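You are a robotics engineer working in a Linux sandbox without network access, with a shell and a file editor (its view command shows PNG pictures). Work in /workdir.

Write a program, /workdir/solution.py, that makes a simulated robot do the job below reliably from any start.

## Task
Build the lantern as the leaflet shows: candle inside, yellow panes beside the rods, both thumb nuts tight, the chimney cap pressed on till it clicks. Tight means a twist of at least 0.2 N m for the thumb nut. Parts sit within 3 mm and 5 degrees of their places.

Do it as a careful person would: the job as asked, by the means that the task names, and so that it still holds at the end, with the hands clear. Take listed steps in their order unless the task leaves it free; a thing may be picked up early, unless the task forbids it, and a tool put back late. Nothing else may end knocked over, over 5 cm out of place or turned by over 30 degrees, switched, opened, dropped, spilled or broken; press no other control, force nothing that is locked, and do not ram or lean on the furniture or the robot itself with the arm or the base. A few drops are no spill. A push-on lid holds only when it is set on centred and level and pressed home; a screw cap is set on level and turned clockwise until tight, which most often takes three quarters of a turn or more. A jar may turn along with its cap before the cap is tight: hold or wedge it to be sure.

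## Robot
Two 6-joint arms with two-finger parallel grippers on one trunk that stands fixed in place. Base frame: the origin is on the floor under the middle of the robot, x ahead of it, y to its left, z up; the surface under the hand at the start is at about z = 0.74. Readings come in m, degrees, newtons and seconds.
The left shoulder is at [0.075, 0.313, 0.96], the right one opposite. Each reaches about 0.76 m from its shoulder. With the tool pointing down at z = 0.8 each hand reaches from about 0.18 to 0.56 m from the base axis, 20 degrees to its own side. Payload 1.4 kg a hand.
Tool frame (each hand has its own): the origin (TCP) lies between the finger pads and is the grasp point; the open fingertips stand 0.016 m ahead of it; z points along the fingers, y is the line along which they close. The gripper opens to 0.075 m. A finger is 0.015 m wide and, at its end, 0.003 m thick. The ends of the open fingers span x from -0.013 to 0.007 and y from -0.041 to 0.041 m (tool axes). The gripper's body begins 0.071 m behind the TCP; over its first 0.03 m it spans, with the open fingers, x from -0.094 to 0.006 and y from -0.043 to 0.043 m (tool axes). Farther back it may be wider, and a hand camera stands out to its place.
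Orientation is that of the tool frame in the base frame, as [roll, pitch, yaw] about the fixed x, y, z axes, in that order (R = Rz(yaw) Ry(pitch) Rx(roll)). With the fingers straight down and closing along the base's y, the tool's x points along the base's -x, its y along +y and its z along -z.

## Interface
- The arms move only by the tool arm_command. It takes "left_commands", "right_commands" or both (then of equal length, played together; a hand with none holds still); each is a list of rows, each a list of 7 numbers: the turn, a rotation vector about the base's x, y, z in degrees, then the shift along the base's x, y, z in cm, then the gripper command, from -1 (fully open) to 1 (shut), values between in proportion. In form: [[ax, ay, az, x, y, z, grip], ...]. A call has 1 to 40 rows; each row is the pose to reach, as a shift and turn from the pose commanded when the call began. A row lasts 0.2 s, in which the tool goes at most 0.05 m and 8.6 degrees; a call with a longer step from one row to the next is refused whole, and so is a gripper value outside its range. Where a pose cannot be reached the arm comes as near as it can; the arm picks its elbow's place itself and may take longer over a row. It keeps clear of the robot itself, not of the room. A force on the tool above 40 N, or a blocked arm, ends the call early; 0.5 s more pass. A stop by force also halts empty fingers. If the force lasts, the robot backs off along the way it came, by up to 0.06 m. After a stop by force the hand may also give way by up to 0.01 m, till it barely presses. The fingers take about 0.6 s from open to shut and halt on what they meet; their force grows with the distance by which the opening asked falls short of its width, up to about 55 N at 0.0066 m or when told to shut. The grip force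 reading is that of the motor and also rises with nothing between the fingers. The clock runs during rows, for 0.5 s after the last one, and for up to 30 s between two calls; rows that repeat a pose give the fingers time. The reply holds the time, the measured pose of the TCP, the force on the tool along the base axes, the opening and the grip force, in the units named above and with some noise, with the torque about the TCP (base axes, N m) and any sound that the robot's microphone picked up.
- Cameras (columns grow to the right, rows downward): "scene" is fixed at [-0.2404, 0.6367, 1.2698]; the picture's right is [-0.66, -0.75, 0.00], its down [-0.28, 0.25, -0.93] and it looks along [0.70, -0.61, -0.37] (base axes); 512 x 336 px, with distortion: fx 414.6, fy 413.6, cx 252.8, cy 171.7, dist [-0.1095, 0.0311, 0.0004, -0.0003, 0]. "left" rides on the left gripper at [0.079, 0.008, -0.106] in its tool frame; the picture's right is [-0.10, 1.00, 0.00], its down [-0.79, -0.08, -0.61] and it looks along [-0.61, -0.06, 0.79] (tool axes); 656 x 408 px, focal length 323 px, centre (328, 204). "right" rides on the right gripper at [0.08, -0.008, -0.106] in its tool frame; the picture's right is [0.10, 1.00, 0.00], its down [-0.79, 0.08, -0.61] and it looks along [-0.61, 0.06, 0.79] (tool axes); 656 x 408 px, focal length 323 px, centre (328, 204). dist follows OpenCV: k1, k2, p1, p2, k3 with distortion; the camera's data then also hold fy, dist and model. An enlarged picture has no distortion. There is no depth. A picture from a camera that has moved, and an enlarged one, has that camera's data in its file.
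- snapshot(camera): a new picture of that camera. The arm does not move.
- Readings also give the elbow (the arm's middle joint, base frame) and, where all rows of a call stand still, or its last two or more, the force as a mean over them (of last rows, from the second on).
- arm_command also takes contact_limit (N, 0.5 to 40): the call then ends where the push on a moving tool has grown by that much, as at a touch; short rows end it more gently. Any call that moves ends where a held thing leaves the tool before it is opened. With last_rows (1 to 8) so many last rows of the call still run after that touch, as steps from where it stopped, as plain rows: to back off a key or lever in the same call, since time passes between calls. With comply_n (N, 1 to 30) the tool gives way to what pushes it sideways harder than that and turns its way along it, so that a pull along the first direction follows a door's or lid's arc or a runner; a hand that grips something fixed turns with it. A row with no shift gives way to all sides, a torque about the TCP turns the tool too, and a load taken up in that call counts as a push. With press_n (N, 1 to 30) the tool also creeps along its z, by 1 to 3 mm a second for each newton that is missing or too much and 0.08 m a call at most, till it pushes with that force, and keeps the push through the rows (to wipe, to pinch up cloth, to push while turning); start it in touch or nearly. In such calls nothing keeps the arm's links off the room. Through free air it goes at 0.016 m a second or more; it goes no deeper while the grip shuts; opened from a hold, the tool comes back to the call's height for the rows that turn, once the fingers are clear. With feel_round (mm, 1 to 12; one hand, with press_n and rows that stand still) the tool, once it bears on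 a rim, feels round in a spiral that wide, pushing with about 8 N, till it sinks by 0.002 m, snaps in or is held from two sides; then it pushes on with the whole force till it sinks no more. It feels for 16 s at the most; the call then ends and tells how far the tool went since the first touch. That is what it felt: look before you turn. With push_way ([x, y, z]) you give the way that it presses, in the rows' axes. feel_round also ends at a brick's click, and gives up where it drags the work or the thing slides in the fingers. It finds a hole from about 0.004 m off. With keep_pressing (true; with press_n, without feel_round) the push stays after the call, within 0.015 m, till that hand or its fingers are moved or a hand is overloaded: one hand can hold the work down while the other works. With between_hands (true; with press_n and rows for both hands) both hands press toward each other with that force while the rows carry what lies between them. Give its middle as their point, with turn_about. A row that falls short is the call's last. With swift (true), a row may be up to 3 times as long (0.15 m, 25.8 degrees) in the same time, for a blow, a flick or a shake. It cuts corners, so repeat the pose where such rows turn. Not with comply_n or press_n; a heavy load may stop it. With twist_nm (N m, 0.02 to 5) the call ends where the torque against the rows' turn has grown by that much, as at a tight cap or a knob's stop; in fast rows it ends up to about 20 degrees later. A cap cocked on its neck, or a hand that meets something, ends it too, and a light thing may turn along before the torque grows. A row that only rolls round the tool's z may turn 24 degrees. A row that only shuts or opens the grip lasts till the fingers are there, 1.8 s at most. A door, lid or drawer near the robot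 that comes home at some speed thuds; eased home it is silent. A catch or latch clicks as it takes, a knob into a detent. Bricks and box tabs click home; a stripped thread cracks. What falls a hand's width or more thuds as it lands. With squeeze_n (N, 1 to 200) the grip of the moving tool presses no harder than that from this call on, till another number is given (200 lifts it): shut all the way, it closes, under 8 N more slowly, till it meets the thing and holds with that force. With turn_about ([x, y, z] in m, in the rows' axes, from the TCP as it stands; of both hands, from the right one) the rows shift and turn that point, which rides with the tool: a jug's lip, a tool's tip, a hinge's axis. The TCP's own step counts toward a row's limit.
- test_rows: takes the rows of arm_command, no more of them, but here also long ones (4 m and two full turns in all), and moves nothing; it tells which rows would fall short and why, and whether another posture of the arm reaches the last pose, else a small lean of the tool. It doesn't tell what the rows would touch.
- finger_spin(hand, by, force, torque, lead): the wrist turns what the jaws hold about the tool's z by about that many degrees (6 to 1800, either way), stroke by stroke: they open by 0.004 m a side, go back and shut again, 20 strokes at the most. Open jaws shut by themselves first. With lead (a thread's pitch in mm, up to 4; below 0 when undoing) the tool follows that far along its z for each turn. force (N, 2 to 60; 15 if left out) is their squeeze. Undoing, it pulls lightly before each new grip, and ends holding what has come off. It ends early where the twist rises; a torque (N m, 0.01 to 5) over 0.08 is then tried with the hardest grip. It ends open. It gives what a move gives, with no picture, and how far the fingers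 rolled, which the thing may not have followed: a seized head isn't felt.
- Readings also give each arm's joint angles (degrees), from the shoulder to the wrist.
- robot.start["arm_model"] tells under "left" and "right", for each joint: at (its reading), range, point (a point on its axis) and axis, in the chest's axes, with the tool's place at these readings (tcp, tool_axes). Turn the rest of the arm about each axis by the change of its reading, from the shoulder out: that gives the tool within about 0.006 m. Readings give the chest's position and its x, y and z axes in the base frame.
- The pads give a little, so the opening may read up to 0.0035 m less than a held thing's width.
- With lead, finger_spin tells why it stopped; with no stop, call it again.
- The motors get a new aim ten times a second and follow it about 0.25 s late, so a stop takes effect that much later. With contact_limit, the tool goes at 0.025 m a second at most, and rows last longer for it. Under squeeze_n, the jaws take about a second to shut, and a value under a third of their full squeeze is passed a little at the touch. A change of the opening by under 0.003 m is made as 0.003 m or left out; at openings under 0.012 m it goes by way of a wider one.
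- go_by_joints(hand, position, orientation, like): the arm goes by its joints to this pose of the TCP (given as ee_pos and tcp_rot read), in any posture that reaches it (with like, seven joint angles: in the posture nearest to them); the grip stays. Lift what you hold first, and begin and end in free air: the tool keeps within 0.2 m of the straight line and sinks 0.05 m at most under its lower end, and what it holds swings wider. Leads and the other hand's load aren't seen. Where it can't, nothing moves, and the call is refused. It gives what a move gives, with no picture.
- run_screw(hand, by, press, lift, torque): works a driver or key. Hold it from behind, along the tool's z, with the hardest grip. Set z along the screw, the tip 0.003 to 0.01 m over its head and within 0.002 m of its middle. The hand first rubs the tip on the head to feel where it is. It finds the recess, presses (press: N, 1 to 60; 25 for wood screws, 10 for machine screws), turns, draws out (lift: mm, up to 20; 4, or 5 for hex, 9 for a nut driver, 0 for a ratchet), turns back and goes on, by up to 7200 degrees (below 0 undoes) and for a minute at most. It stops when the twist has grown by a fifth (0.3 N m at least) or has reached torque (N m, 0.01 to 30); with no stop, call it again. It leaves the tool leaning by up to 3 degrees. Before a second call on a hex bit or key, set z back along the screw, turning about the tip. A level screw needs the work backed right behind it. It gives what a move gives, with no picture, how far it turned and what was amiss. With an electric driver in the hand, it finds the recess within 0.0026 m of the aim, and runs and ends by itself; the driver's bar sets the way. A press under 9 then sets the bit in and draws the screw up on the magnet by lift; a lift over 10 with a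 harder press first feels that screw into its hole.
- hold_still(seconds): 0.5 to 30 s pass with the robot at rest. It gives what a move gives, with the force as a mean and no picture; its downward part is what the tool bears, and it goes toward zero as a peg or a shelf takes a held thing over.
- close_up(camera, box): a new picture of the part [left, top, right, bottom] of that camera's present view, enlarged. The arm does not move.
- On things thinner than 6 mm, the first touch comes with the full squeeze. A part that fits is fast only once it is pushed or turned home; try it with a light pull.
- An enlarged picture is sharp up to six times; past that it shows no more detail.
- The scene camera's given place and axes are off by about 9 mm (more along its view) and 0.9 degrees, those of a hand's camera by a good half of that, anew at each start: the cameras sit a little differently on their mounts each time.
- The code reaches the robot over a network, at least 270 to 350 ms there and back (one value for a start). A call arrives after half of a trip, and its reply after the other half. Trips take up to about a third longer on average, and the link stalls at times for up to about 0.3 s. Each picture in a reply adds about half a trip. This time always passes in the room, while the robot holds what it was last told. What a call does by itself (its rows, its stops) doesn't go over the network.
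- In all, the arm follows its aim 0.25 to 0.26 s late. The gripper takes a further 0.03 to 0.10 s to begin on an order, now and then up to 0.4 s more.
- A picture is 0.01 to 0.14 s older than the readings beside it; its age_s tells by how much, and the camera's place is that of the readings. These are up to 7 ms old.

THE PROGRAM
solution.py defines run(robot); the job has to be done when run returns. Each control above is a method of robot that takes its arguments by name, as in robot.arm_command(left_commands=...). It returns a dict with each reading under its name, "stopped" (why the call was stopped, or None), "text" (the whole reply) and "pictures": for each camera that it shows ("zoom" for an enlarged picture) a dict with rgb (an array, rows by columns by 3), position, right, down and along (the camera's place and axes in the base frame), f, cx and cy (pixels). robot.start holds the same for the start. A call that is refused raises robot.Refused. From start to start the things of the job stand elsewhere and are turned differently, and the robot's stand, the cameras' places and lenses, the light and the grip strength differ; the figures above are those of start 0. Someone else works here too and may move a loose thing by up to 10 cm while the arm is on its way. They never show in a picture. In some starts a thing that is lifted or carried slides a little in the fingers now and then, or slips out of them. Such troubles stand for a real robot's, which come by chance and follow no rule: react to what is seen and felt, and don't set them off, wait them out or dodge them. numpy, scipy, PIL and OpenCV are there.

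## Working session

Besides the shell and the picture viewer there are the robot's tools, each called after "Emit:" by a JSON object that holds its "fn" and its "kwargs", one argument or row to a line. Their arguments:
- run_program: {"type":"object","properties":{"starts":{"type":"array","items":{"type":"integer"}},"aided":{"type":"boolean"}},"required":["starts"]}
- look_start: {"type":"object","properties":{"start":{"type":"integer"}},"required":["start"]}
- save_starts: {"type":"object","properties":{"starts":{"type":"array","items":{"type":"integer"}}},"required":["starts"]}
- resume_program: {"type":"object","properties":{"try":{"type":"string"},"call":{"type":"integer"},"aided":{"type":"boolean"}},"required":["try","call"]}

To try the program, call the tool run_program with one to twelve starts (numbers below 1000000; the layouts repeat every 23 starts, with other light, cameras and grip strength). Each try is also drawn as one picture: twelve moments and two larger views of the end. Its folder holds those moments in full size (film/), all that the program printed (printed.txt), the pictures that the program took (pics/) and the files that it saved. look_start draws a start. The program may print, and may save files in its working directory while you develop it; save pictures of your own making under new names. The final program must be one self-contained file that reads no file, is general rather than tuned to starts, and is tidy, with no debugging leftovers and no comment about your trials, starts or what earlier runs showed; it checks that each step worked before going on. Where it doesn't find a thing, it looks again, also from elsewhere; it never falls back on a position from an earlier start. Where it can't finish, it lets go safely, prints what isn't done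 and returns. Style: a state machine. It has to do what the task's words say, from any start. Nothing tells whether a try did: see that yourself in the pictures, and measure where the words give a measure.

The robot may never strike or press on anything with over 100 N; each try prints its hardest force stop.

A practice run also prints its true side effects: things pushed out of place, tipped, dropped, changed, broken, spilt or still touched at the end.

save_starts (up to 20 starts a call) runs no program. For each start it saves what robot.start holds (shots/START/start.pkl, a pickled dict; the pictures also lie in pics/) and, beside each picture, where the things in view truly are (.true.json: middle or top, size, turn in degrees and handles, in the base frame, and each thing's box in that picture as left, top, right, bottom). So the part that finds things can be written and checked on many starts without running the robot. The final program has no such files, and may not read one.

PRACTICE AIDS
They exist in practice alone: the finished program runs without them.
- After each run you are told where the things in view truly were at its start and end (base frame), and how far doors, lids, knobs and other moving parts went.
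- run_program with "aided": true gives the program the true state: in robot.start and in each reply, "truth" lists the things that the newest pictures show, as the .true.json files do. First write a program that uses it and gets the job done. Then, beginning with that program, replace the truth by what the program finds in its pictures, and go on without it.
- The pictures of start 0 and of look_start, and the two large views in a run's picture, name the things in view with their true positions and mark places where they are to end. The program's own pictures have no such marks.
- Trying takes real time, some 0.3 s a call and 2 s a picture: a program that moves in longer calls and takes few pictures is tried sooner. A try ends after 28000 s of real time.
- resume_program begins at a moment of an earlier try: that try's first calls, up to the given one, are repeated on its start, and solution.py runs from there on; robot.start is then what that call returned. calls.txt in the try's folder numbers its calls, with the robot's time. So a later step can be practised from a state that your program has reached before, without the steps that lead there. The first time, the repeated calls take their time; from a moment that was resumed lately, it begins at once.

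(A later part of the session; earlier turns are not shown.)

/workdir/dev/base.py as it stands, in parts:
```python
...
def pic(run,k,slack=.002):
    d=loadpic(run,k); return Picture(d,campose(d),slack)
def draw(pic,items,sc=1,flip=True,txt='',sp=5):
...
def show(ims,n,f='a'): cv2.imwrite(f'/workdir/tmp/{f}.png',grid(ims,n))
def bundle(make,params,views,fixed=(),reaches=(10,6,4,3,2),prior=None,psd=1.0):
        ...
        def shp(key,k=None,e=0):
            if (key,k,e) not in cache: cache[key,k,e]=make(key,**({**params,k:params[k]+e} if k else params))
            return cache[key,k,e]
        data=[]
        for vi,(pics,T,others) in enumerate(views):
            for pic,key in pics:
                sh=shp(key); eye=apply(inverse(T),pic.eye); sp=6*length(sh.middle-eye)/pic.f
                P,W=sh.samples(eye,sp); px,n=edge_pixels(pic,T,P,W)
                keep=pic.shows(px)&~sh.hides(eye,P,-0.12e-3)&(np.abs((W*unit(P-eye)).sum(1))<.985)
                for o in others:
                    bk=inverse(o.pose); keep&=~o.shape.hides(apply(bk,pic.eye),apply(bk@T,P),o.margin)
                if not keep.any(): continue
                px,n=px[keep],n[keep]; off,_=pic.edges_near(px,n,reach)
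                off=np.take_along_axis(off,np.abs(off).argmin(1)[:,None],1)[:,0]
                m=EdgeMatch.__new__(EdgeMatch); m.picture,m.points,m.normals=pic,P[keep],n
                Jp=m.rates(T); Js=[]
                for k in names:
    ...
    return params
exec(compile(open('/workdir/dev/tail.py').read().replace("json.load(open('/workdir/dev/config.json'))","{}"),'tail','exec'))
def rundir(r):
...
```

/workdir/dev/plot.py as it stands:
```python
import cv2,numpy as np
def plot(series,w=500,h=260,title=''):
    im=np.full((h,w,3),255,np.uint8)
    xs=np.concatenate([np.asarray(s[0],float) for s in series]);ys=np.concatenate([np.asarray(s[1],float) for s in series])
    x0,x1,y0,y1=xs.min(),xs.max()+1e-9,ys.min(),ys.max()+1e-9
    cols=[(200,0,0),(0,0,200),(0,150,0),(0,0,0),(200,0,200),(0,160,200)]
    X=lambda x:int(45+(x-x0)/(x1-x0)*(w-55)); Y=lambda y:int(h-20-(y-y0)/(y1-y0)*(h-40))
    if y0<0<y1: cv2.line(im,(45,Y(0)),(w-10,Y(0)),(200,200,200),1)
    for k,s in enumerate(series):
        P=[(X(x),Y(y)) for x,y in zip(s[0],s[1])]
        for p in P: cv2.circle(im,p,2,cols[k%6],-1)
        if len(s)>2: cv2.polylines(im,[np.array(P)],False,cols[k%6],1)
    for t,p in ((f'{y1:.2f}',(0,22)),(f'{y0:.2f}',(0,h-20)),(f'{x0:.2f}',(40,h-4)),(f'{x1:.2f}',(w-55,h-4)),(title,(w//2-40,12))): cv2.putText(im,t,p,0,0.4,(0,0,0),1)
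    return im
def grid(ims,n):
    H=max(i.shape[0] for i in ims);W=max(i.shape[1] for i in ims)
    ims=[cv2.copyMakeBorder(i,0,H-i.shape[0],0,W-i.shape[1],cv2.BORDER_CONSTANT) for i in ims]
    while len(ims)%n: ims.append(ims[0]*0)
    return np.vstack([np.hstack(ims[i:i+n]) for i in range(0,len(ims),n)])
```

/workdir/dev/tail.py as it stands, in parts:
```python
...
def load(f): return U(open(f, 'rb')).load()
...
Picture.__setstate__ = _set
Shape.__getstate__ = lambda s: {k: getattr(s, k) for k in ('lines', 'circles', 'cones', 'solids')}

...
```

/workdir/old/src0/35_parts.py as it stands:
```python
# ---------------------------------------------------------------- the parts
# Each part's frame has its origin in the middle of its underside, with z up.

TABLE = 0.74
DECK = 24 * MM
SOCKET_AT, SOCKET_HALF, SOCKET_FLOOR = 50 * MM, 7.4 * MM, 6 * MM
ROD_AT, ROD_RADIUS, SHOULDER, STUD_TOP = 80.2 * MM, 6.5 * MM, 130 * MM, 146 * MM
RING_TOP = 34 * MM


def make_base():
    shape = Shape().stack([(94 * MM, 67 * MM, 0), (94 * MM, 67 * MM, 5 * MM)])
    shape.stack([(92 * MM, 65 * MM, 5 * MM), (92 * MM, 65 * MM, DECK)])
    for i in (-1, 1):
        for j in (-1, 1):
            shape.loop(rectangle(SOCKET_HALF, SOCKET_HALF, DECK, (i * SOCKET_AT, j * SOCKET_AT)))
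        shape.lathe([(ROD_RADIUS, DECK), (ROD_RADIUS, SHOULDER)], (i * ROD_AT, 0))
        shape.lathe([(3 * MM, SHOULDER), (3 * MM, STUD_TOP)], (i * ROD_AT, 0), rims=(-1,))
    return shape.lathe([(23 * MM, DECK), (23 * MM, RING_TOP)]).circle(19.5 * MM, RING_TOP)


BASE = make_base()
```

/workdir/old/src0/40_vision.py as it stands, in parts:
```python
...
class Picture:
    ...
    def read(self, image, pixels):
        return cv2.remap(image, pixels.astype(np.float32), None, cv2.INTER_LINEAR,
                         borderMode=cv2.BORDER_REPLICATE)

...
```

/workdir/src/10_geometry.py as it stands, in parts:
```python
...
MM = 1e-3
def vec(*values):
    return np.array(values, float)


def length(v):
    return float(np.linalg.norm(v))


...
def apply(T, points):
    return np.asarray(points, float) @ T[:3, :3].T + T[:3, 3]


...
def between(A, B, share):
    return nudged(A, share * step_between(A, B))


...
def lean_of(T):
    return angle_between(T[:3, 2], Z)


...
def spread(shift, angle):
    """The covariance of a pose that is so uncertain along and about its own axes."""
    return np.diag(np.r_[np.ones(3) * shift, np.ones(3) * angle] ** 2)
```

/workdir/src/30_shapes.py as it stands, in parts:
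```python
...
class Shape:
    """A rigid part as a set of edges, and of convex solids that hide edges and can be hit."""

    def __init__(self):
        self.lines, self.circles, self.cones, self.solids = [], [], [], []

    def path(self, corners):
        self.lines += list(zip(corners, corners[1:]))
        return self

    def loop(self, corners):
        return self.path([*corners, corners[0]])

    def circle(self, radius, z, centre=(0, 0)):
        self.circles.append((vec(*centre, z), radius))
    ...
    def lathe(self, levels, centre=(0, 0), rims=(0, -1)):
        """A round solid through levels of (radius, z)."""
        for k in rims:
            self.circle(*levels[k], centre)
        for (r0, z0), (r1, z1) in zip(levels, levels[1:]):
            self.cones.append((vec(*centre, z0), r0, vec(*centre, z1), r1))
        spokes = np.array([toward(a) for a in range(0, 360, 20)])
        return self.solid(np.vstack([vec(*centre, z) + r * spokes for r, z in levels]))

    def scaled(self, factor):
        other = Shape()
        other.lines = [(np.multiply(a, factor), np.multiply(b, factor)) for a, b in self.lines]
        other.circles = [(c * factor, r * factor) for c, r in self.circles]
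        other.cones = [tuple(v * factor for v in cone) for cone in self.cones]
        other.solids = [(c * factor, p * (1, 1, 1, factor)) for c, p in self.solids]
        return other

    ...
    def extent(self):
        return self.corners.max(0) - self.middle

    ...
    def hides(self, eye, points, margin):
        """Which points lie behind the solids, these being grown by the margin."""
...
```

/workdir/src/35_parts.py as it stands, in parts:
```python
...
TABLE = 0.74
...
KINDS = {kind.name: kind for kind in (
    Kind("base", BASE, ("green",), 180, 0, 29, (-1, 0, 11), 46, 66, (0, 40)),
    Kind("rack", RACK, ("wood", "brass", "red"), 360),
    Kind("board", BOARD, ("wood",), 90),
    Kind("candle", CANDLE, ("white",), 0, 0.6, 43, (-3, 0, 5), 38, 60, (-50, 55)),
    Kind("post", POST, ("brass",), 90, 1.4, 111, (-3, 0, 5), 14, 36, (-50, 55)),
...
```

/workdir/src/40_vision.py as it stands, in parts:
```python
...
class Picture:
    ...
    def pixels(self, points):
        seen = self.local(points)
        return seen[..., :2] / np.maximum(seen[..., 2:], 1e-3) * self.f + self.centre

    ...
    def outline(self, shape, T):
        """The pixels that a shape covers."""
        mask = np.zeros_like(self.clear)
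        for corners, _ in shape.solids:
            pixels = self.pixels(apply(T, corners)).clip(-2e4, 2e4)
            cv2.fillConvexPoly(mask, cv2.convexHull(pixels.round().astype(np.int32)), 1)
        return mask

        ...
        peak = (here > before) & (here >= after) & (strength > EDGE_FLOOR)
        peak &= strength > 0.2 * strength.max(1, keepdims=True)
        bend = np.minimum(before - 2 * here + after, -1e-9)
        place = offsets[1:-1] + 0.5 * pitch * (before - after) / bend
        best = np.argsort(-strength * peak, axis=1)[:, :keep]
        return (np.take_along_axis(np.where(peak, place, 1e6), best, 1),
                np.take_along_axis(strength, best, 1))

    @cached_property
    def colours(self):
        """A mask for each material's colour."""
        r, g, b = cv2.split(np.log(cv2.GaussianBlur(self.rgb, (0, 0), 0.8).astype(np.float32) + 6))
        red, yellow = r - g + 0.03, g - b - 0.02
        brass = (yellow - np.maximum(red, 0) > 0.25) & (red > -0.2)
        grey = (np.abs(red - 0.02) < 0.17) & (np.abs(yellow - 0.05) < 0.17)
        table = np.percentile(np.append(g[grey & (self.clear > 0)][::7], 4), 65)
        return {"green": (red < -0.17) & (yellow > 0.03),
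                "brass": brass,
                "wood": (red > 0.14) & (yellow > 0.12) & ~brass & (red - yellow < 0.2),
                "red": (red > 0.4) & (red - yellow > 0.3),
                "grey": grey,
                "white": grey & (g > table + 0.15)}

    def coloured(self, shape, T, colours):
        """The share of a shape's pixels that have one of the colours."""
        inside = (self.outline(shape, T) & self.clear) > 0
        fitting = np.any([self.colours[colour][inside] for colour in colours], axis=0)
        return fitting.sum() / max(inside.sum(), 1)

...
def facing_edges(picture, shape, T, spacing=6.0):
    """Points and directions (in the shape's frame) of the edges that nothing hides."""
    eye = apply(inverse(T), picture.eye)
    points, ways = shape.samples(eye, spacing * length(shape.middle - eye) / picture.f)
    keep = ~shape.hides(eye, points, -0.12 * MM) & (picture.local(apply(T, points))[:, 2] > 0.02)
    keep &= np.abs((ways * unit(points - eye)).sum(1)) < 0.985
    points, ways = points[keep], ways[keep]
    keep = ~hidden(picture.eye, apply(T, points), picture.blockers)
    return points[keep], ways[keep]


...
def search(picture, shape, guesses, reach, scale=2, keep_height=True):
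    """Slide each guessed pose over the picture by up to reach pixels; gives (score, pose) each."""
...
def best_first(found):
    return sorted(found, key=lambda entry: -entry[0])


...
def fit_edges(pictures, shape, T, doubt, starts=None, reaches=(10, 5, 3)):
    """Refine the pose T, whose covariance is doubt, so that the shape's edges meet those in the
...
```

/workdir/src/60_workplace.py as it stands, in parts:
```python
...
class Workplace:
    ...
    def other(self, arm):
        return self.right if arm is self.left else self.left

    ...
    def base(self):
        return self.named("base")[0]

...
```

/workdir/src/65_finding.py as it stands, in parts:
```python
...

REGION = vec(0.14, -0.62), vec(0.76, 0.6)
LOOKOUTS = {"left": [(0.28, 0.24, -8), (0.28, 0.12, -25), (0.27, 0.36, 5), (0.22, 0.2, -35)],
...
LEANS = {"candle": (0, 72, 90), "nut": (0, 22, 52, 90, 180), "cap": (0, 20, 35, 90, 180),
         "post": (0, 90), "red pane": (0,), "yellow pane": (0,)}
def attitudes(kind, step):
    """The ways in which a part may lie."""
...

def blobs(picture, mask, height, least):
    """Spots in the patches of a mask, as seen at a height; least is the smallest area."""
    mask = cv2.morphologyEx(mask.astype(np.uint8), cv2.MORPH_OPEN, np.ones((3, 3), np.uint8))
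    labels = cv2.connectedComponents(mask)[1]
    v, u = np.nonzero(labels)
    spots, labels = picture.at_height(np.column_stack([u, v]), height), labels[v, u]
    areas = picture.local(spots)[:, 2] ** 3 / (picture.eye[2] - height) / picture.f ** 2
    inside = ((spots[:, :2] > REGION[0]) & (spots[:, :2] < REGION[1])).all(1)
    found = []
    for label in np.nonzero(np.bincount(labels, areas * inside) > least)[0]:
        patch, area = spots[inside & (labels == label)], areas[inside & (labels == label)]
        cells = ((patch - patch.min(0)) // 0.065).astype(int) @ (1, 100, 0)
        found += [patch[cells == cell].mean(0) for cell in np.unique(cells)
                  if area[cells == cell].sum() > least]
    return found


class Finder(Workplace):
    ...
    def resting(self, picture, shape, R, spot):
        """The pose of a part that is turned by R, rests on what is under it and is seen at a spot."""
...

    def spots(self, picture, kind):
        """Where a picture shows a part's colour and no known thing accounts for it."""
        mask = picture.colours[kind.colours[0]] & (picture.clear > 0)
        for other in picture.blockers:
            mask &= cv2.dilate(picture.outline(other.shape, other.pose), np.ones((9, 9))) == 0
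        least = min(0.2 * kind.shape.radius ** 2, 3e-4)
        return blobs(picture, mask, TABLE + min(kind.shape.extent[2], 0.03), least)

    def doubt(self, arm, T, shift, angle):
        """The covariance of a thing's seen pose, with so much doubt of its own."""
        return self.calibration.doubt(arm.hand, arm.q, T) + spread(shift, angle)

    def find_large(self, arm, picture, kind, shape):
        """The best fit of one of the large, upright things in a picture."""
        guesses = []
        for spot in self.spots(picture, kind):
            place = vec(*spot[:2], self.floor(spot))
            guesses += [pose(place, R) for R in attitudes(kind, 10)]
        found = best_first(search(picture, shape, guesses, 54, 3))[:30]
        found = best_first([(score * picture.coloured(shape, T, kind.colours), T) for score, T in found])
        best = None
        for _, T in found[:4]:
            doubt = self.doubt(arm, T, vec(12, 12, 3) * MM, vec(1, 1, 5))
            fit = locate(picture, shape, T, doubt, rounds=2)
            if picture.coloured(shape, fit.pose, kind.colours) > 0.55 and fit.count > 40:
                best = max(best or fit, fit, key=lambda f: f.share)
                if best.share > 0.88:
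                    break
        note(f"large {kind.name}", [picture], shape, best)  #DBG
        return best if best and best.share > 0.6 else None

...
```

```bash
cd /workdir; for d in runs/014*; do echo $d; grep -v -e views -e fingers -e overview -e ==== $d/trace.txt | awk '/anchor/{printf "%s ", $5; next} {print}' | cut -c1-170; done
```

```text
runs/014_start12
6 t8 large base share 0.95 n 366 [[468.5  21.2 724.5] yaw 105.6 lean 2.9]
0.95 0.97 0.98 0.96 0.96 0.95 0.95 0.98 0.93 24 t41 Traceback (most recent call last):
  File "solution.py", line 1434, in run
    w.to_lookout(arm, 0)
    ~~~~~~~~~~~~^^^^^^^^
  File "solution.py", line 1232, in to_lookout
    self.travel(arm, pose((x, y, 1.05), tool_axes(yaw, 29)))
    ~~~~~~~~~~~^^^^^^^^^^^^^^^^^^^^^^^^^^^^^^^^^^^^^^^^^^^^^
  File "solution.py", line 1109, in travel
    path = self.route(arm, arm.joints(T))
  File "solution.py", line 1093, in route
    raise Trouble(f"no free way for the {arm.hand} arm")
<run_path>.Trouble: no free way for the left arm

24 t41 real 46.98
runs/014_start13
6 t8 large base share 0.97 n 380 [[483.3  -2.7 772.4] yaw 88.8 lean 4.7]
0.98 0.95 0.98 0.94 0.93 0.98 0.97 0.96 0.97 25 t46 base [[465.4 -32.4 740. ] yaw 88.7 lean 0.0] [{'name': 'lantern base', 'centre': [0.468, -0.032, 0.813], 'size': [0.18
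27 t47 large rack share 0.88 n 678 [[544.7 209.8 737.3] yaw -7.0 lean 0.6]
29 t53 large roof share 0.88 n 217 [[ 630.4 -333.9  748.4] yaw 107.4 lean 0.7]
31 t56 large board share 0.92 n 84 [[ 562.4 -310.5  738.7] yaw 0.4 lean 0.3]
33 t58 nut [ 0.4807 -0.4111  0.7475]
37 t66 nut [ 0.4456 -0.2862  0.7475]
41 t73 nut [ 0.4967 -0.3437  0.7475]
45 t80 candle [0.3442 0.0502 0.7699]
49 t89 candle [0.3777 0.0682 0.7699]
53 t95 candle [0.3391 0.1101 0.7699]
57 t101 candle [0.3804 0.1031 0.7699]
57 t101 Traceback (most recent call last):
  File "solution.py", line 1452, in run
    self.travel(arm, self.vantage(arm, (), points, 0.24, 58, tried=tried))
    ~~~~~~~~~~~^^^^^^^^^^^^^^^^^^^^^^^^^^^^^^^^^^^^^^^^^^^^^^^^^^^^^^^^^^^
  File "solution.py", line 1109, in travel
    path = self.route(arm, arm.joints(T))
  File "solution.py", line 1093, in route
    raise Trouble(f"no free way for the {arm.hand} arm")
<run_path>.Trouble: no free way for the right arm

57 t101 real 110.6
runs/014_start15
6 t10 large base share 0.95 n 366 [[456.8  -2.1 749. ] yaw 77.9 lean 1.8]
0.99 0.96 0.98 0.96 0.96 0.98 0.97 0.98 0.96 24 t43 Traceback (most recent call last):
  File "solution.py", line 1434, in run
    w.to_lookout(arm, 0)
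    ~~~~~~~~~~~~^^^^^^^^
  File "solution.py", line 1232, in to_lookout
    self.travel(arm, pose((x, y, 1.05), tool_axes(yaw, 29)))
    ~~~~~~~~~~~^^^^^^^^^^^^^^^^^^^^^^^^^^^^^^^^^^^^^^^^^^^^^
  File "solution.py", line 1109, in travel
    path = self.route(arm, arm.joints(T))
  File "solution.py", line 1093, in route
    raise Trouble(f"no free way for the {arm.hand} arm")
<run_path>.Trouble: no free way for the left arm

24 t43 real 44.87
runs/014_start21
6 t8 large base share 0.92 n 370 [[492.9 -75.7 714.1] yaw 88.4 lean 4.9]
0.92 0.93 0.97 0.96 0.91 0.95 0.94 0.95 0.95 25 t46 base [[523.3 -37.4 740. ] yaw 88.5 lean 0.0] [{'name': 'lantern base', 'centre': [0.507, -0.042, 0.813], 'size': [0.18
27 t47 large rack share 0.89 n 687 [[546.1 215.5 737. ] yaw -4.3 lean 0.7]
29 t54 large roof share 0.88 n 205 [[ 661.9 -295.6  748. ] yaw 6.0 lean 0.6]
31 t57 large board share 0.97 n 113 [[ 579.7 -306.5  739.3] yaw 90.6 lean 0.1]
33 t59 nut [ 0.5091 -0.4359  0.7475]
37 t66 nut [ 0.4631 -0.2769  0.7475]
41 t72 nut [ 0.5171 -0.3395  0.7475]
45 t78 nut [0.7444 0.124  0.7476]
49 t86 nut [0.737  0.1381 0.7475]
53 t92 candle [ 0.3746 -0.0815  0.7699]
57 t100 candle [ 0.3951 -0.0835  0.7699]
61 t106 candle [ 0.3657 -0.0186  0.7699]
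65 t112 candle [ 0.3963 -0.0221  0.7699]
69 t118 candle [0.3564 0.0455 0.7699]
73 t124 real 124.4
runs/014_start5
6 t10 large base share 0.89 n 317 [[493.7 193.2 756.6] yaw 108.8 lean 4.1]
0.95 0.93 0.94 0.94 0.94 0.99 0.97 0.96 0.98 25 t46 base [[498.5 178.5 740. ] yaw 104.4 lean 0.0] [{'name': 'lantern base', 'centre': [0.505, 0.171, 0.813], 'size': [0.18
27 t47 large rack share 0.91 n 586 [[504.  431.6 739.3] yaw -17.4 lean 0.2]
29 t54 large roof share 0.94 n 231 [[ 592.2 -101.   749.9] yaw 90.8 lean 0.2]
31 t56 large board none
31 t56 Traceback (most recent call last):
  File "solution.py", line 1443, in run
    board = w.find_fixture(w.right, KINDS['board'], BOARD)
  File "solution.py", line 1332, in find_fixture
    self.to_lookout(arm, number)
    ~~~~~~~~~~~~~~~^^^^^^^^^^^^^
  File "solution.py", line 1232, in to_lookout
    self.travel(arm, pose((x, y, 1.05), tool_axes(yaw, 29)))
    ~~~~~~~~~~~^^^^^^^^^^^^^^^^^^^^^^^^^^^^^^^^^^^^^^^^^^^^^
  File "solution.py", line 1109, in travel
    path = self.route(arm, arm.joints(T))
  File "solution.py", line 1093, in route
    raise Trouble(f"no free way for the {arm.hand} arm")
<run_path>.Trouble: no free way for the right arm

31 t56 real 70.53
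runs/014_start7
6 t9 large base share 0.94 n 333 [[505.5  62.7 765.7] yaw 102.0 lean 3.3]
0.98 0.97 0.98 0.91 0.97 0.97 0.96 0.98 0.96 25 t47 base [[480.9  54.1 740. ] yaw 103.8 lean 0.0] [{'name': 'lantern base', 'centre': [0.485, 0.052, 0.813], 'size': [0.18
27 t48 large rack share 0.88 n 675 [[538.6 313.1 737.9] yaw 4.2 lean 0.4]
29 t55 large roof share 0.94 n 204 [[ 638.  -215.   748.6] yaw 4.0 lean 0.3]
31 t58 large board share 0.98 n 94 [[ 555.7 -213.1  738. ] yaw -1.3 lean 0.1]
33 t60 nut [ 0.4619 -0.3294  0.7475]
37 t66 nut [ 0.4153 -0.1893  0.7475]
41 t72 nut [ 0.4899 -0.2404  0.7475]
45 t78 nut [0.752  0.237  0.7476]
45 t78 nut [0.7437 0.2519 0.7476]
45 t78 candle [ 0.4733 -0.4749  0.7699]
49 t86 candle [ 0.3866 -0.1063  0.7699]
53 t94 candle [ 0.3545 -0.0354  0.7699]
57 t100 candle [ 0.3717 -0.0517  0.7699]
61 t106 candle [0.3464 0.0227 0.7699]
65 t112 real 122.5
```

```bash
cd /workdir/dev; cat > t6.py <<'E'
from base import *
ims=[]
for f in sorted(glob.glob('/workdir/runs/01[34]*/dbg/*overview*'))+glob.glob('/workdir/runs/014_start5/dbg/*board*'):
    label,ps,shape,fit,more,tr=load(f); p=ps[0]
    ims.append(draw(p,[],0.6,txt=f.split('/')[3]))
    m=np.zeros_like(p.rgb)
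    for k,c in (('green',(0,200,0)),('wood',(40,90,160)),('brass',(0,255,255)),('red',(0,0,255)),('white',(255,255,255))): m[p.colours[k]&(p.clear>0)]=c
    ims.append(cv2.resize(m[::-1,::-1],None,fx=.6,fy=.6))
show(ims,4)
E
python3 t6.py
```

```text
(no output)
```

View /workdir/tmp/a.png

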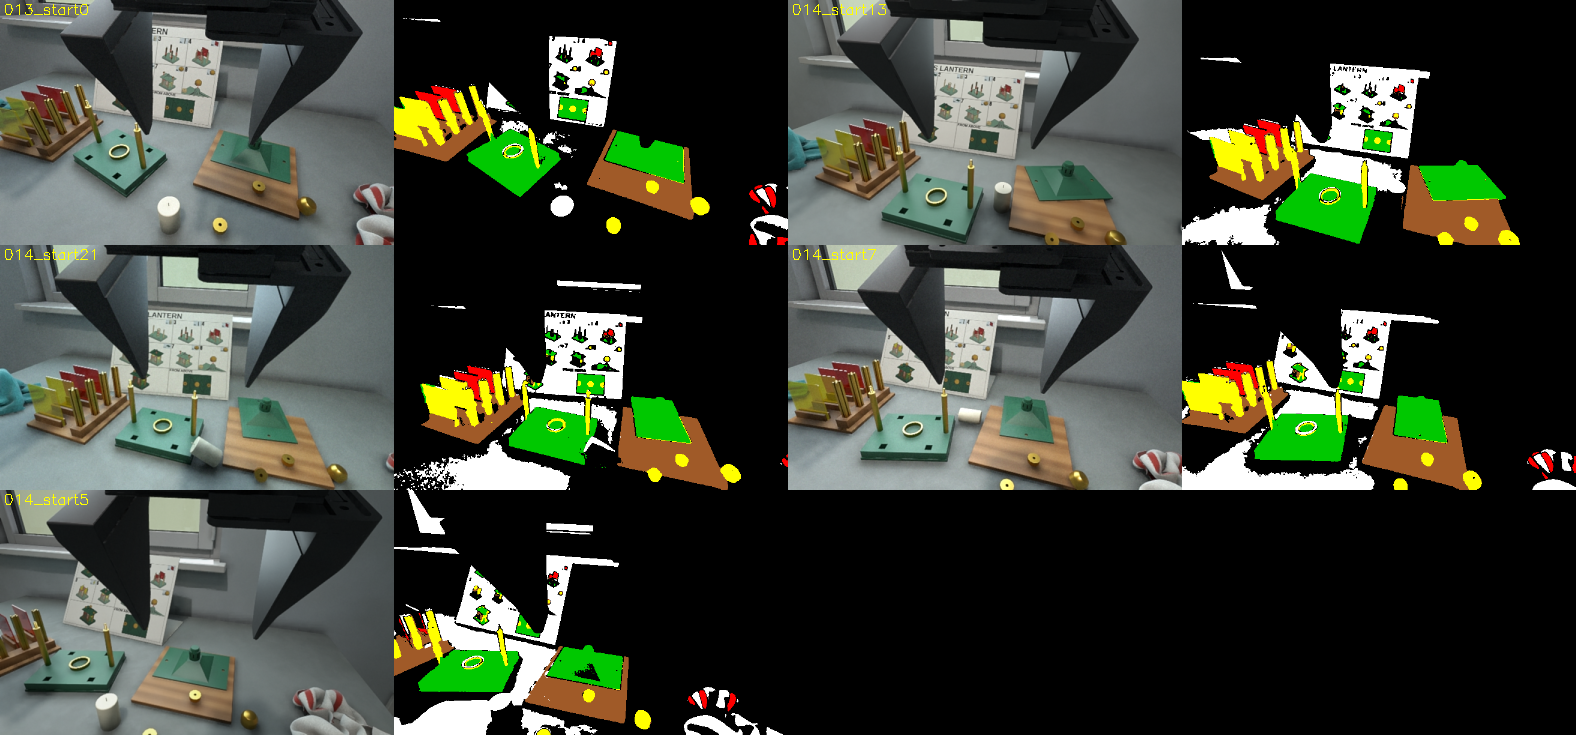

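```bash
cd /workdir; python3 - <<'E'
s=open('src/40_vision.py').read()
s=s.replace('''        table = np.percentile(np.append(g[grey & (self.clear > 0)][::7], 4), 65)
''','''        weight = (grey & (self.clear > 0)).astype(np.float32)
        window = (int(self.f / 4),) * 2
        table = cv2.blur(g * weight, window) / (cv2.blur(weight, window) + 1e-6)
''').replace('grey & (g > table + 0.15)','grey & (g > table + 0.14)')
a=s.index('    def coloured'); b=s.index('    @cached_property\n    def edges')
s=s[:a]+'''    def unclaimed(self):
        """The pixels that neither the fingers nor any known thing may cover."""
        claimed = sum((self.outline(other.shape, other.pose) for other in self.blockers), 1 - self.clear)
        return cv2.dilate(claimed, np.ones((9, 9), np.uint8)) == 0

    def coloured(self, shape, T, colours, within):
        """The share of a shape's pixels within a mask that have one of the colours."""
        inside = (self.outline(shape, T) > 0) & within
        fitting = np.any([self.colours[colour][inside] for colour in colours], axis=0)
        return fitting.sum() / (inside.sum() + 10)

'''+s[b:]
open('src/40_vision.py','w').write(s)
s=open('src/35_parts.py').read()
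s=s.replace('CANDLE, ("white",)','CANDLE, ("white", "grey")')
open('src/35_parts.py','w').write(s)
s=open('src/65_finding.py').read()
a=s.index('    def spots'); b=s.index('    def doubt')
s=s[:a]+s[b:]
s=s.replace('''def blobs(picture, mask, height, least):
    """Spots in the patches of a mask, as seen at a height; least is the smallest area."""
    mask = cv2.morphologyEx(mask.astype(np.uint8), cv2.MORPH_OPEN, np.ones((3, 3), np.uint8))
''','''def spots_of(kind, picture, within):
    """Spots in the patches of a part's colour that a picture shows within a mask."""
    height, least = TABLE + min(kind.shape.extent[2], 0.03), min(0.2 * kind.shape.radius ** 2, 3e-4)
    mask = (picture.colours[kind.colours[0]] & within).astype(np.uint8)
    mask = cv2.morphologyEx(mask, cv2.MORPH_OPEN, np.ones((3, 3), np.uint8))
''')
s=s.replace('''        guesses = []
        for spot in self.spots(picture, kind):''','''        guesses, within = [], picture.unclaimed()
        for spot in spots_of(kind, picture, within):''')
s=s.replace('''best_first([(score * picture.coloured(shape, T, kind.colours), T) for score, T in found])''','''best_first([(score * picture.coloured(shape, T, kind.colours, within), T)
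                            for score, T in found])''').replace('picture.coloured(shape, fit.pose, kind.colours)','picture.coloured(shape, fit.pose, kind.colours, within)')
s=s.replace('vec(0.76, 0.6)','vec(0.72, 0.6)')
s+='''
    def candidates(self, picture, kinds):
        """Where small parts of these kinds may be, likeliest first."""
        within, found = picture.unclaimed(), []
        for kind in kinds:
            for spot in spots_of(kind, picture, within):
                guesses = [self.resting(picture, kind.shape, R, spot) for R in attitudes(kind, 30)]
                reach = 0.8 * kind.shape.radius * picture.f / length(spot - picture.eye)
                for score, T in best_first(search(picture, kind.shape, guesses, reach, 1))[:3]:
                    score *= picture.coloured(kind.shape, T, kind.colours, within)
                    found.append((score, apply(T, kind.shape.middle)))
        spots = []
        for score, spot in best_first(found):
            if score > 0.03 and all(length(spot - other) > 25 * MM for _, other in spots):
                spots.append((score, spot))
        return spots

    def identify(self, pictures, kinds, spot):
        """The part that two views of a spot show: its kind and its fit."""
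        tried = []
        for kind in kinds:
            shape, turns, found = kind.shape, attitudes(kind, 15), []
            for picture in pictures:
                guesses = [self.resting(picture, shape, R, spot) for R in turns]
                pixels_per_metre = picture.f / length(spot - picture.eye)
                scale = int(np.clip(shape.radius * pixels_per_metre / 20, 2, 4))
                found.append(search(picture, shape, guesses, 0.025 * pixels_per_metre, scale))
            ranked = best_first([(sum(score for score, _ in views), [T for _, T in views])
                                 for views in zip(*found)])
            for lean in LEANS[kind.name]:
                for _, starts in [entry for entry in ranked if abs(lean_of(entry[1][0]) - lean) < 1][:2]:
                    doubt = spread(6 * MM, vec(1, 1, 8) * (10 if lean % 180 else 1))
                    fit = fit_edges(pictures, shape, between(*starts, 0.5), doubt, starts, (12, 8, 5, 3))
                    tried.append((fit.share + 0.04 * (lean == 0), kind, fit))
        return best_first(tried)
'''
open('src/65_finding.py','w').write(s)
E
cd dev; cat > t7.py <<'E'
from base import *
def tmatch(tr,spot):
    c=[t for t in tr if np.linalg.norm(np.array(t['centre'][:2])-spot[:2])<0.035 and t['name'] in('thumb nut','chimney cap','pillar candle')]
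    return [(t['name'],t['centre'],t['tilt']) for t in c]
ims=[]
for d in sorted(glob.glob('/workdir/runs/014*')):
    ck=glob.glob(d+'/ck/*')
    if not ck: continue
    w=load(ck[0])
    label,ps,shape,fit,more,tr=load(glob.glob(d+'/dbg/*overview*')[0])
    for ks in (('candle',),('nut','cap')):
        t=time.time(); c=w.candidates(ps[0],[KINDS[k] for k in ks]); print(ks,round(time.time()-t,1),[(round(s,2),p[:2].round(2).tolist(),len(tmatch(tr,p))) for s,p in c[:5]])
    for f in sorted(glob.glob(d+'/dbg/*views_nut*')):
        label,ps,shape,fit,more,tr=load(f); t=time.time()
        r=w.identify(ps,[KINDS['nut'],KINDS['cap']],more[0])
        print(f[14:],round(time.time()-t,1),tmatch(tr,more[0]),[(round(s,2),k.name,round(lean_of(g.pose))) for s,k,g in r[:6]],apply(r[0][2].pose,r[0][1].shape.middle))
        ims+=[draw(p,[(r[0][1].shape,r[0][2].pose)],0.4,txt=f'{r[0][0]:.2f}') for p in ps]
show(ims,6)
E
python3 t7.py
```

```text
('candle',) 1.1 [(np.float64(0.48), [0.5, -0.18], 1), (np.float64(0.37), [0.72, -0.16], 0), (np.float64(0.34), [0.49, -0.14], 0), (np.float64(0.33), [0.58, -0.18], 0), (np.float64(0.26), [0.7, 0.45], 0)]
('nut', 'cap') 0.4 [(np.float64(0.49), [0.49, -0.34], 1), (np.float64(0.37), [0.44, -0.29], 1), (np.float64(0.27), [0.47, -0.41], 1)]
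014_start13/dbg/037_views_nut.pkl 1.4 [('chimney cap', [0.467, -0.403, 0.762], 0)] [(0.72, 'cap', 178), (0.61, 'cap', 1), (0.54, 'cap', 8), (0.5, 'cap', 11), (0.42, 'cap', 89), (0.4, 'nut', 1)] [ 0.4636 -0.4073  0.7548]
014_start13/dbg/041_views_nut.pkl 1.4 [('thumb nut', [0.441, -0.283, 0.749], 20)] [(0.92, 'nut', 20), (0.91, 'nut', 20), (0.57, 'nut', 33), (0.45, 'nut', 0), (0.33, 'nut', 180), (0.33, 'nut', 85)] [ 0.4379 -0.2855  0.7515]
014_start13/dbg/045_views_nut.pkl 1.5 [('thumb nut', [0.485, -0.337, 0.757], 0)] [(0.98, 'nut', 0), (0.94, 'nut', 0), (0.72, 'nut', 0), (0.68, 'nut', 180), (0.43, 'nut', 48), (0.39, 'nut', 86)] [ 0.4822 -0.3409  0.7589]
('candle',) 1.0 [(np.float64(0.33), [0.53, -0.17], 0), (np.float64(0.33), [0.76, -0.16], 0), (np.float64(0.33), [0.61, 0.47], 0), (np.float64(0.28), [0.49, -0.18], 0), (np.float64(0.27), [0.73, 0.2], 0)]
('nut', 'cap') 0.4 [(np.float64(0.46), [0.46, -0.27], 1), (np.float64(0.44), [0.51, -0.33], 1), (np.float64(0.33), [0.5, -0.43], 1)]
014_start21/dbg/037_views_nut.pkl 1.4 [('chimney cap', [0.484, -0.436, 0.757], 20)] [(0.56, 'cap', 0), (0.54, 'nut', 20), (0.52, 'nut', 23), (0.52, 'cap', 179), (0.51, 'nut', 51), (0.5, 'nut', 53)] [ 0.5039 -0.4318  0.7549]
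014_start21/dbg/041_views_nut.pkl 1.4 [('thumb nut', [0.442, -0.278, 0.752], 53)] [(0.93, 'nut', 53), (0.91, 'nut', 53), (0.54, 'nut', 0), (0.51, 'nut', 24), (0.48, 'nut', 180), (0.47, 'nut', 28)] [ 0.4607 -0.2738  0.7514]
014_start21/dbg/045_views_nut.pkl 1.4 [('thumb nut', [0.485, -0.337, 0.757], 0)] [(0.98, 'nut', 0), (0.68, 'nut', 180), (0.49, 'nut', 13), (0.44, 'nut', 45), (0.44, 'nut', 49), (0.37, 'nut', 20)] [ 0.5043 -0.3334  0.7562]
014_start21/dbg/049_views_nut.pkl 1.5 [] [(0.44, 'nut', 34), (0.44, 'nut', 50), (0.43, 'nut', 92), (0.42, 'cap', 34), (0.37, 'cap', 0), (0.37, 'nut', 180)] [0.7402 0.1426 0.7594]
014_start21/dbg/053_views_nut.pkl 1.4 [] [(0.64, 'nut', 59), (0.64, 'cap', 89), (0.6, 'nut', 97), (0.59, 'nut', 59), (0.59, 'cap', 87), (0.59, 'nut', 31)] [0.7317 0.1708 0.7567]
('candle',) 0.7 [(np.float64(0.39), [0.58, -0.06], 1), (np.float64(0.32), [0.7, 0.66], 0), (np.float64(0.32), [0.65, 0.58], 0), (np.float64(0.28), [0.62, 0.59], 0), (np.float64(0.27), [0.71, -0.05], 0)]
('nut', 'cap') 0.4 [(np.float64(0.43), [0.48, -0.24], 1), (np.float64(0.42), [0.41, -0.19], 1), (np.float64(0.29), [0.47, -0.33], 1)]
014_start7/dbg/037_views_nut.pkl 1.4 [('chimney cap', [0.457, -0.327, 0.759], 34)] [(0.63, 'cap', 34), (0.56, 'cap', 1), (0.52, 'nut', 46), (0.52, 'nut', 1), (0.51, 'nut', 26), (0.49, 'nut', 93)] [ 0.455  -0.3263  0.7586]
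014_start7/dbg/041_views_nut.pkl 1.3 [('thumb nut', [0.411, -0.189, 0.747], 0)] [(0.98, 'nut', 0), (0.94, 'nut', 0), (0.7, 'nut', 180), (0.5, 'nut', 12), (0.49, 'nut', 53), (0.39, 'cap', 180)] [ 0.4089 -0.1871  0.7475]
014_start7/dbg/045_views_nut.pkl 1.4 [('thumb nut', [0.48, -0.237, 0.757], 0)] [(1.0, 'nut', 0), (0.69, 'nut', 180), (0.45, 'nut', 13), (0.43, 'nut', 87), (0.42, 'nut', 16), (0.4, 'nut', 91)] [ 0.4774 -0.2366  0.7575]
```

View /workdir/tmp/a.png

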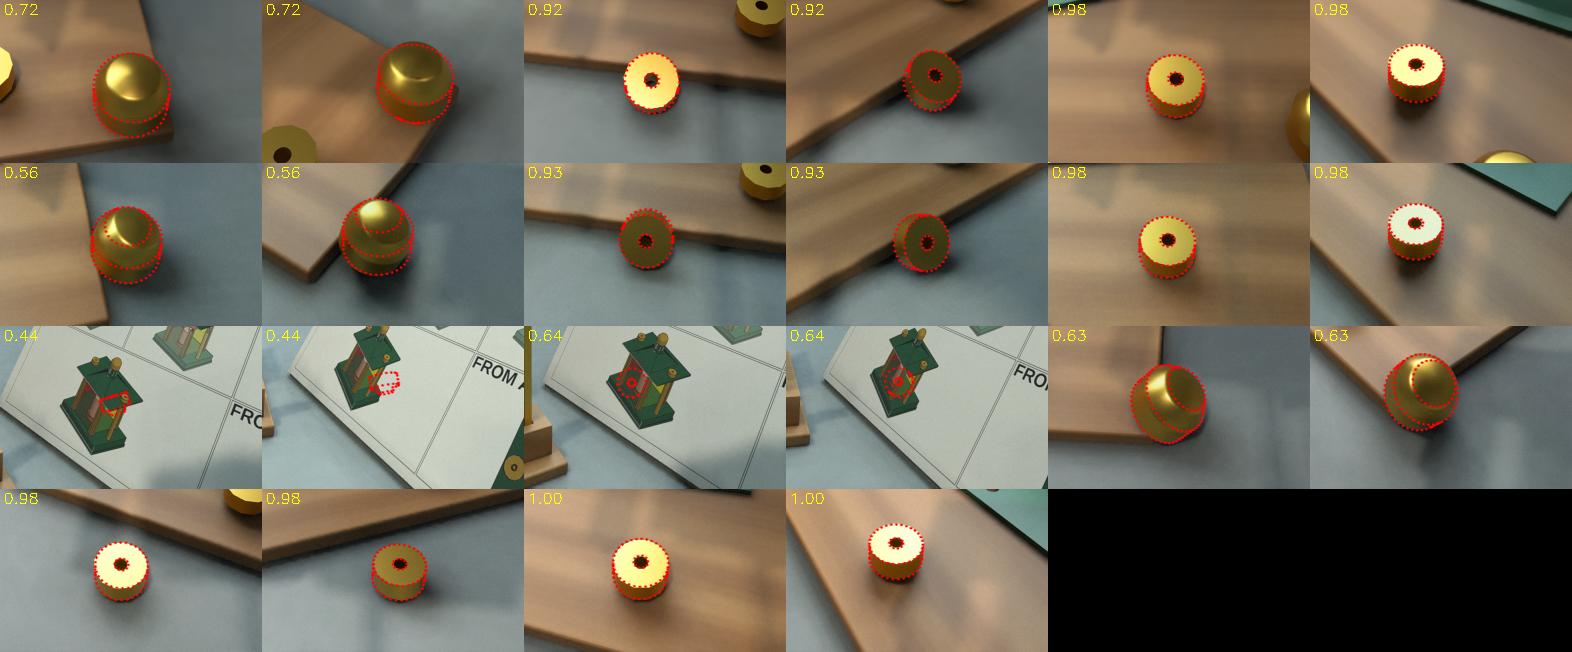

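```bash
cd /workdir/dev; cat > t8.py <<'E'
from base import *
ims=[]
for run,ks in (('011_start3',(8,12,16,19,23,27,31,34,38,41,45,49)),):
    for k in ks:
        p=pic(run,k); u=p.pixels(vec(0.489,-0.341,0.752))
        if p.f>1200 and (u>-100).all() and (u<p.size+100).all(): ims.append(draw(p,[],0.8,txt=str(k)))
print(len(ims)); show(ims[:6],3)
E
python3 t8.py
```

```text
3
```

View /workdir/tmp/cap.png

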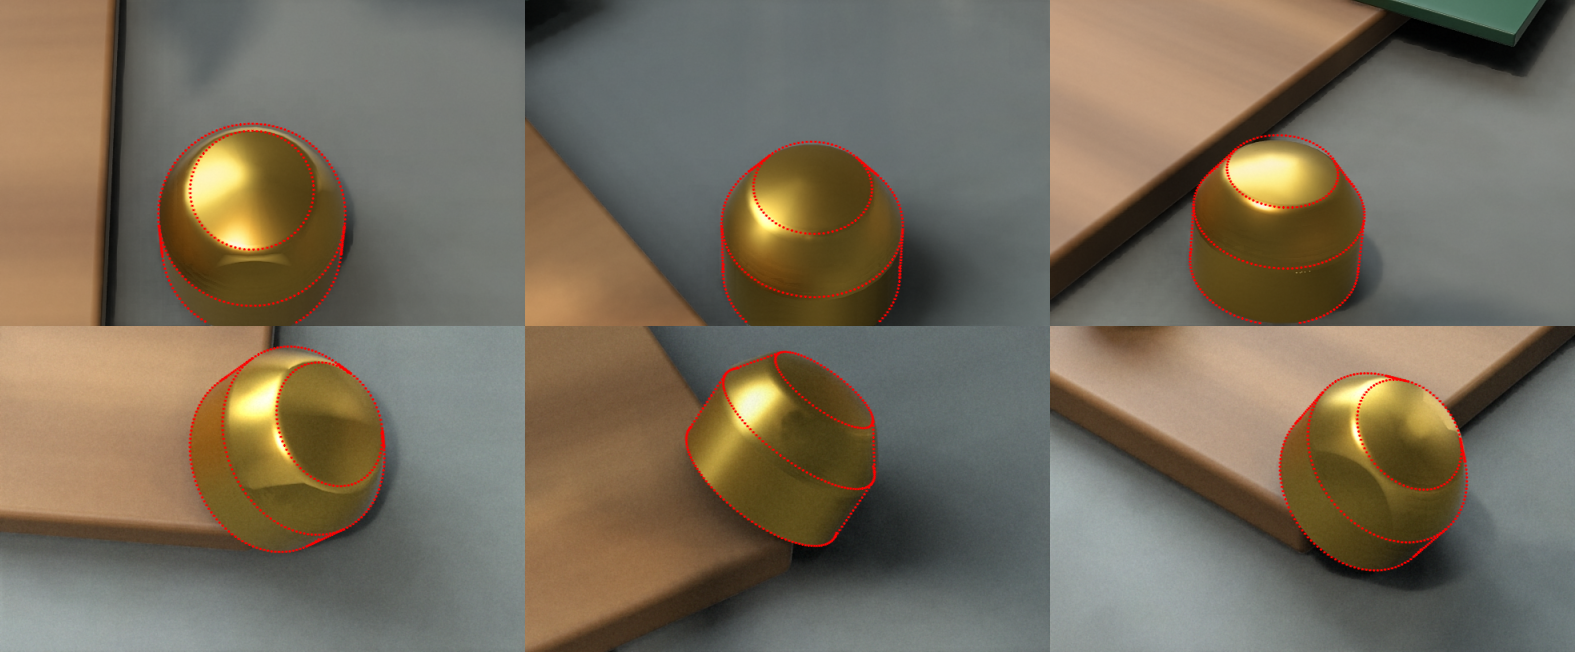

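```bash
cd /workdir; python3 - <<'E'
s=open('src/30_shapes.py').read()
s=s.replace('''    """A rigid part as a set of edges, and of convex solids that hide edges and can be hit."""

    def __init__(self):
        self.lines, self.circles, self.cones, self.solids = [], [], [], []''','''    """A rigid part as a set of edges, and of convex solids that hide edges and can be hit.
    Of a smooth one only the outline shows reliably."""

    def __init__(self, smooth=False):
        self.lines, self.circles, self.cones, self.solids = [], [], [], []
        self.smooth = smooth''').replace('other = Shape()\n','other = Shape(self.smooth)\n')
s=s.replace('for a in range(0, 360, 20)','for a in range(0, 360, 10 if self.smooth else 20)')
open('src/30_shapes.py','w').write(s)
s=open('src/40_vision.py').read()
s=s.replace('''    keep = ~shape.hides(eye, points, -0.12 * MM) & (picture''','''    beyond = 2 * points - eye if shape.smooth else points
    keep = ~shape.hides(eye, beyond, -0.12 * MM) & (picture''')
open('src/40_vision.py','w').write(s)
s=open('dev/base.py').read()
s=s.replace('~sh.hides(eye,P,-0.12e-3)','~sh.hides(eye,2*P-eye if sh.smooth else P,-0.12e-3)')
open('dev/base.py','w').write(s)
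s=open('dev/tail.py').read()
s=s.replace("('lines', 'circles', 'cones', 'solids')}","('lines', 'circles', 'cones', 'solids', 'smooth')}\nShape.smooth = False")
open('dev/tail.py','w').write(s)
E
grep -n -i -A12 "cap" dev/fitparts.py | head -50
```

```text
29:def cap(_,r=17,z1=13,r2=10.5,z2=21.5,r3=2,H=22):
30-    return Shape().lathe([(r,0),(r,z1),(r2,z2)],rims=(0,1,2)).scaled(MM)
31-def candle(_,r=19,r0=18.8,r1=18,H=60,z1=58.5):
32-    return Shape().lathe([(r0,0),(r,1.5),(r,z1),(r1,H)],rims=(0,3)).scaled(MM)
33-def dirs(n):
34-    k=np.arange(n)+.5; z=1-1.1*k/n; a=k*2.39996; return np.c_[np.sqrt(1-z*z)*np.cos(a),np.sqrt(1-z*z)*np.sin(a),z]
35-def anyway(c,h,n=60): return [pose(np.array(c)-d*h/2,swing(Z,d)) for d in dirs(n)]
36-def post(_,h=7,g=2.2,c=2.8,tp=1.0,ti=1.0,tc=1.0,tl=4,H=124):
37-    S=Shape().stack([(c-tc,c-tc,0),(c,c,tl),(c,c,H-tl),(c-tc,c-tc,H)])
38-    w=(h-g)/2
39-    for i,j in QUARTERS:
40-        S.stack([(w-tp,w-tp,0),(w,w,tl),(w,w,H-tl),(w-tp,w-tp,H)],(i*(g+w),j*(g+w)))
41-    return S.scaled(MM)
--
56:  if w=='cap': run(cap,[('011_start3',(8,12,16),[flat_pose(.489,-.341,.74,0)]),('011_start7',(8,11,15),[pose((.457,-.327,.759)-toward(a,56)*.012,swing(Z,toward(a,56))) for a in range(-150,-80,10)])],('r','H','r3'),psd=3,reach=250,n=3,sc=.8)
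57-  if w=='candle': run(candle,[('011_start3',(31,34,38),[flat_pose(.524,-.171,.75,0)]),('011_start7',(30,33,37),[pose((.584,-.093,.759),swing(Z,Y))]),('012_start12',(22,25,29,32),[pose((.478,-.137,.759),swing(Z,Y))])],('r','z1'),reach=200)
58-  if w=='post': run(post,[('007_start1',(58,63,69,75),[flat_pose(.441,.264,.75,-98)])],('h','H'),reach=250,n=2,sc=1,reaches=(8,8,6,6,4,4,3,3,2))
59-  if w=='rack': run(rack,[('007_start1',(56,68,73),[flat_pose(.519,.321,.74,-8)]),('011_start3',(53,56,60,57,61),[flat_pose(.552,.317,.74,-1)]),('011_start7',(56,60,64),[flat_pose(.543,.308,.74,4)])],('L','W','x0','x1','x2','x3'),psd=3,reach=100,n=3,sc=.8)
```

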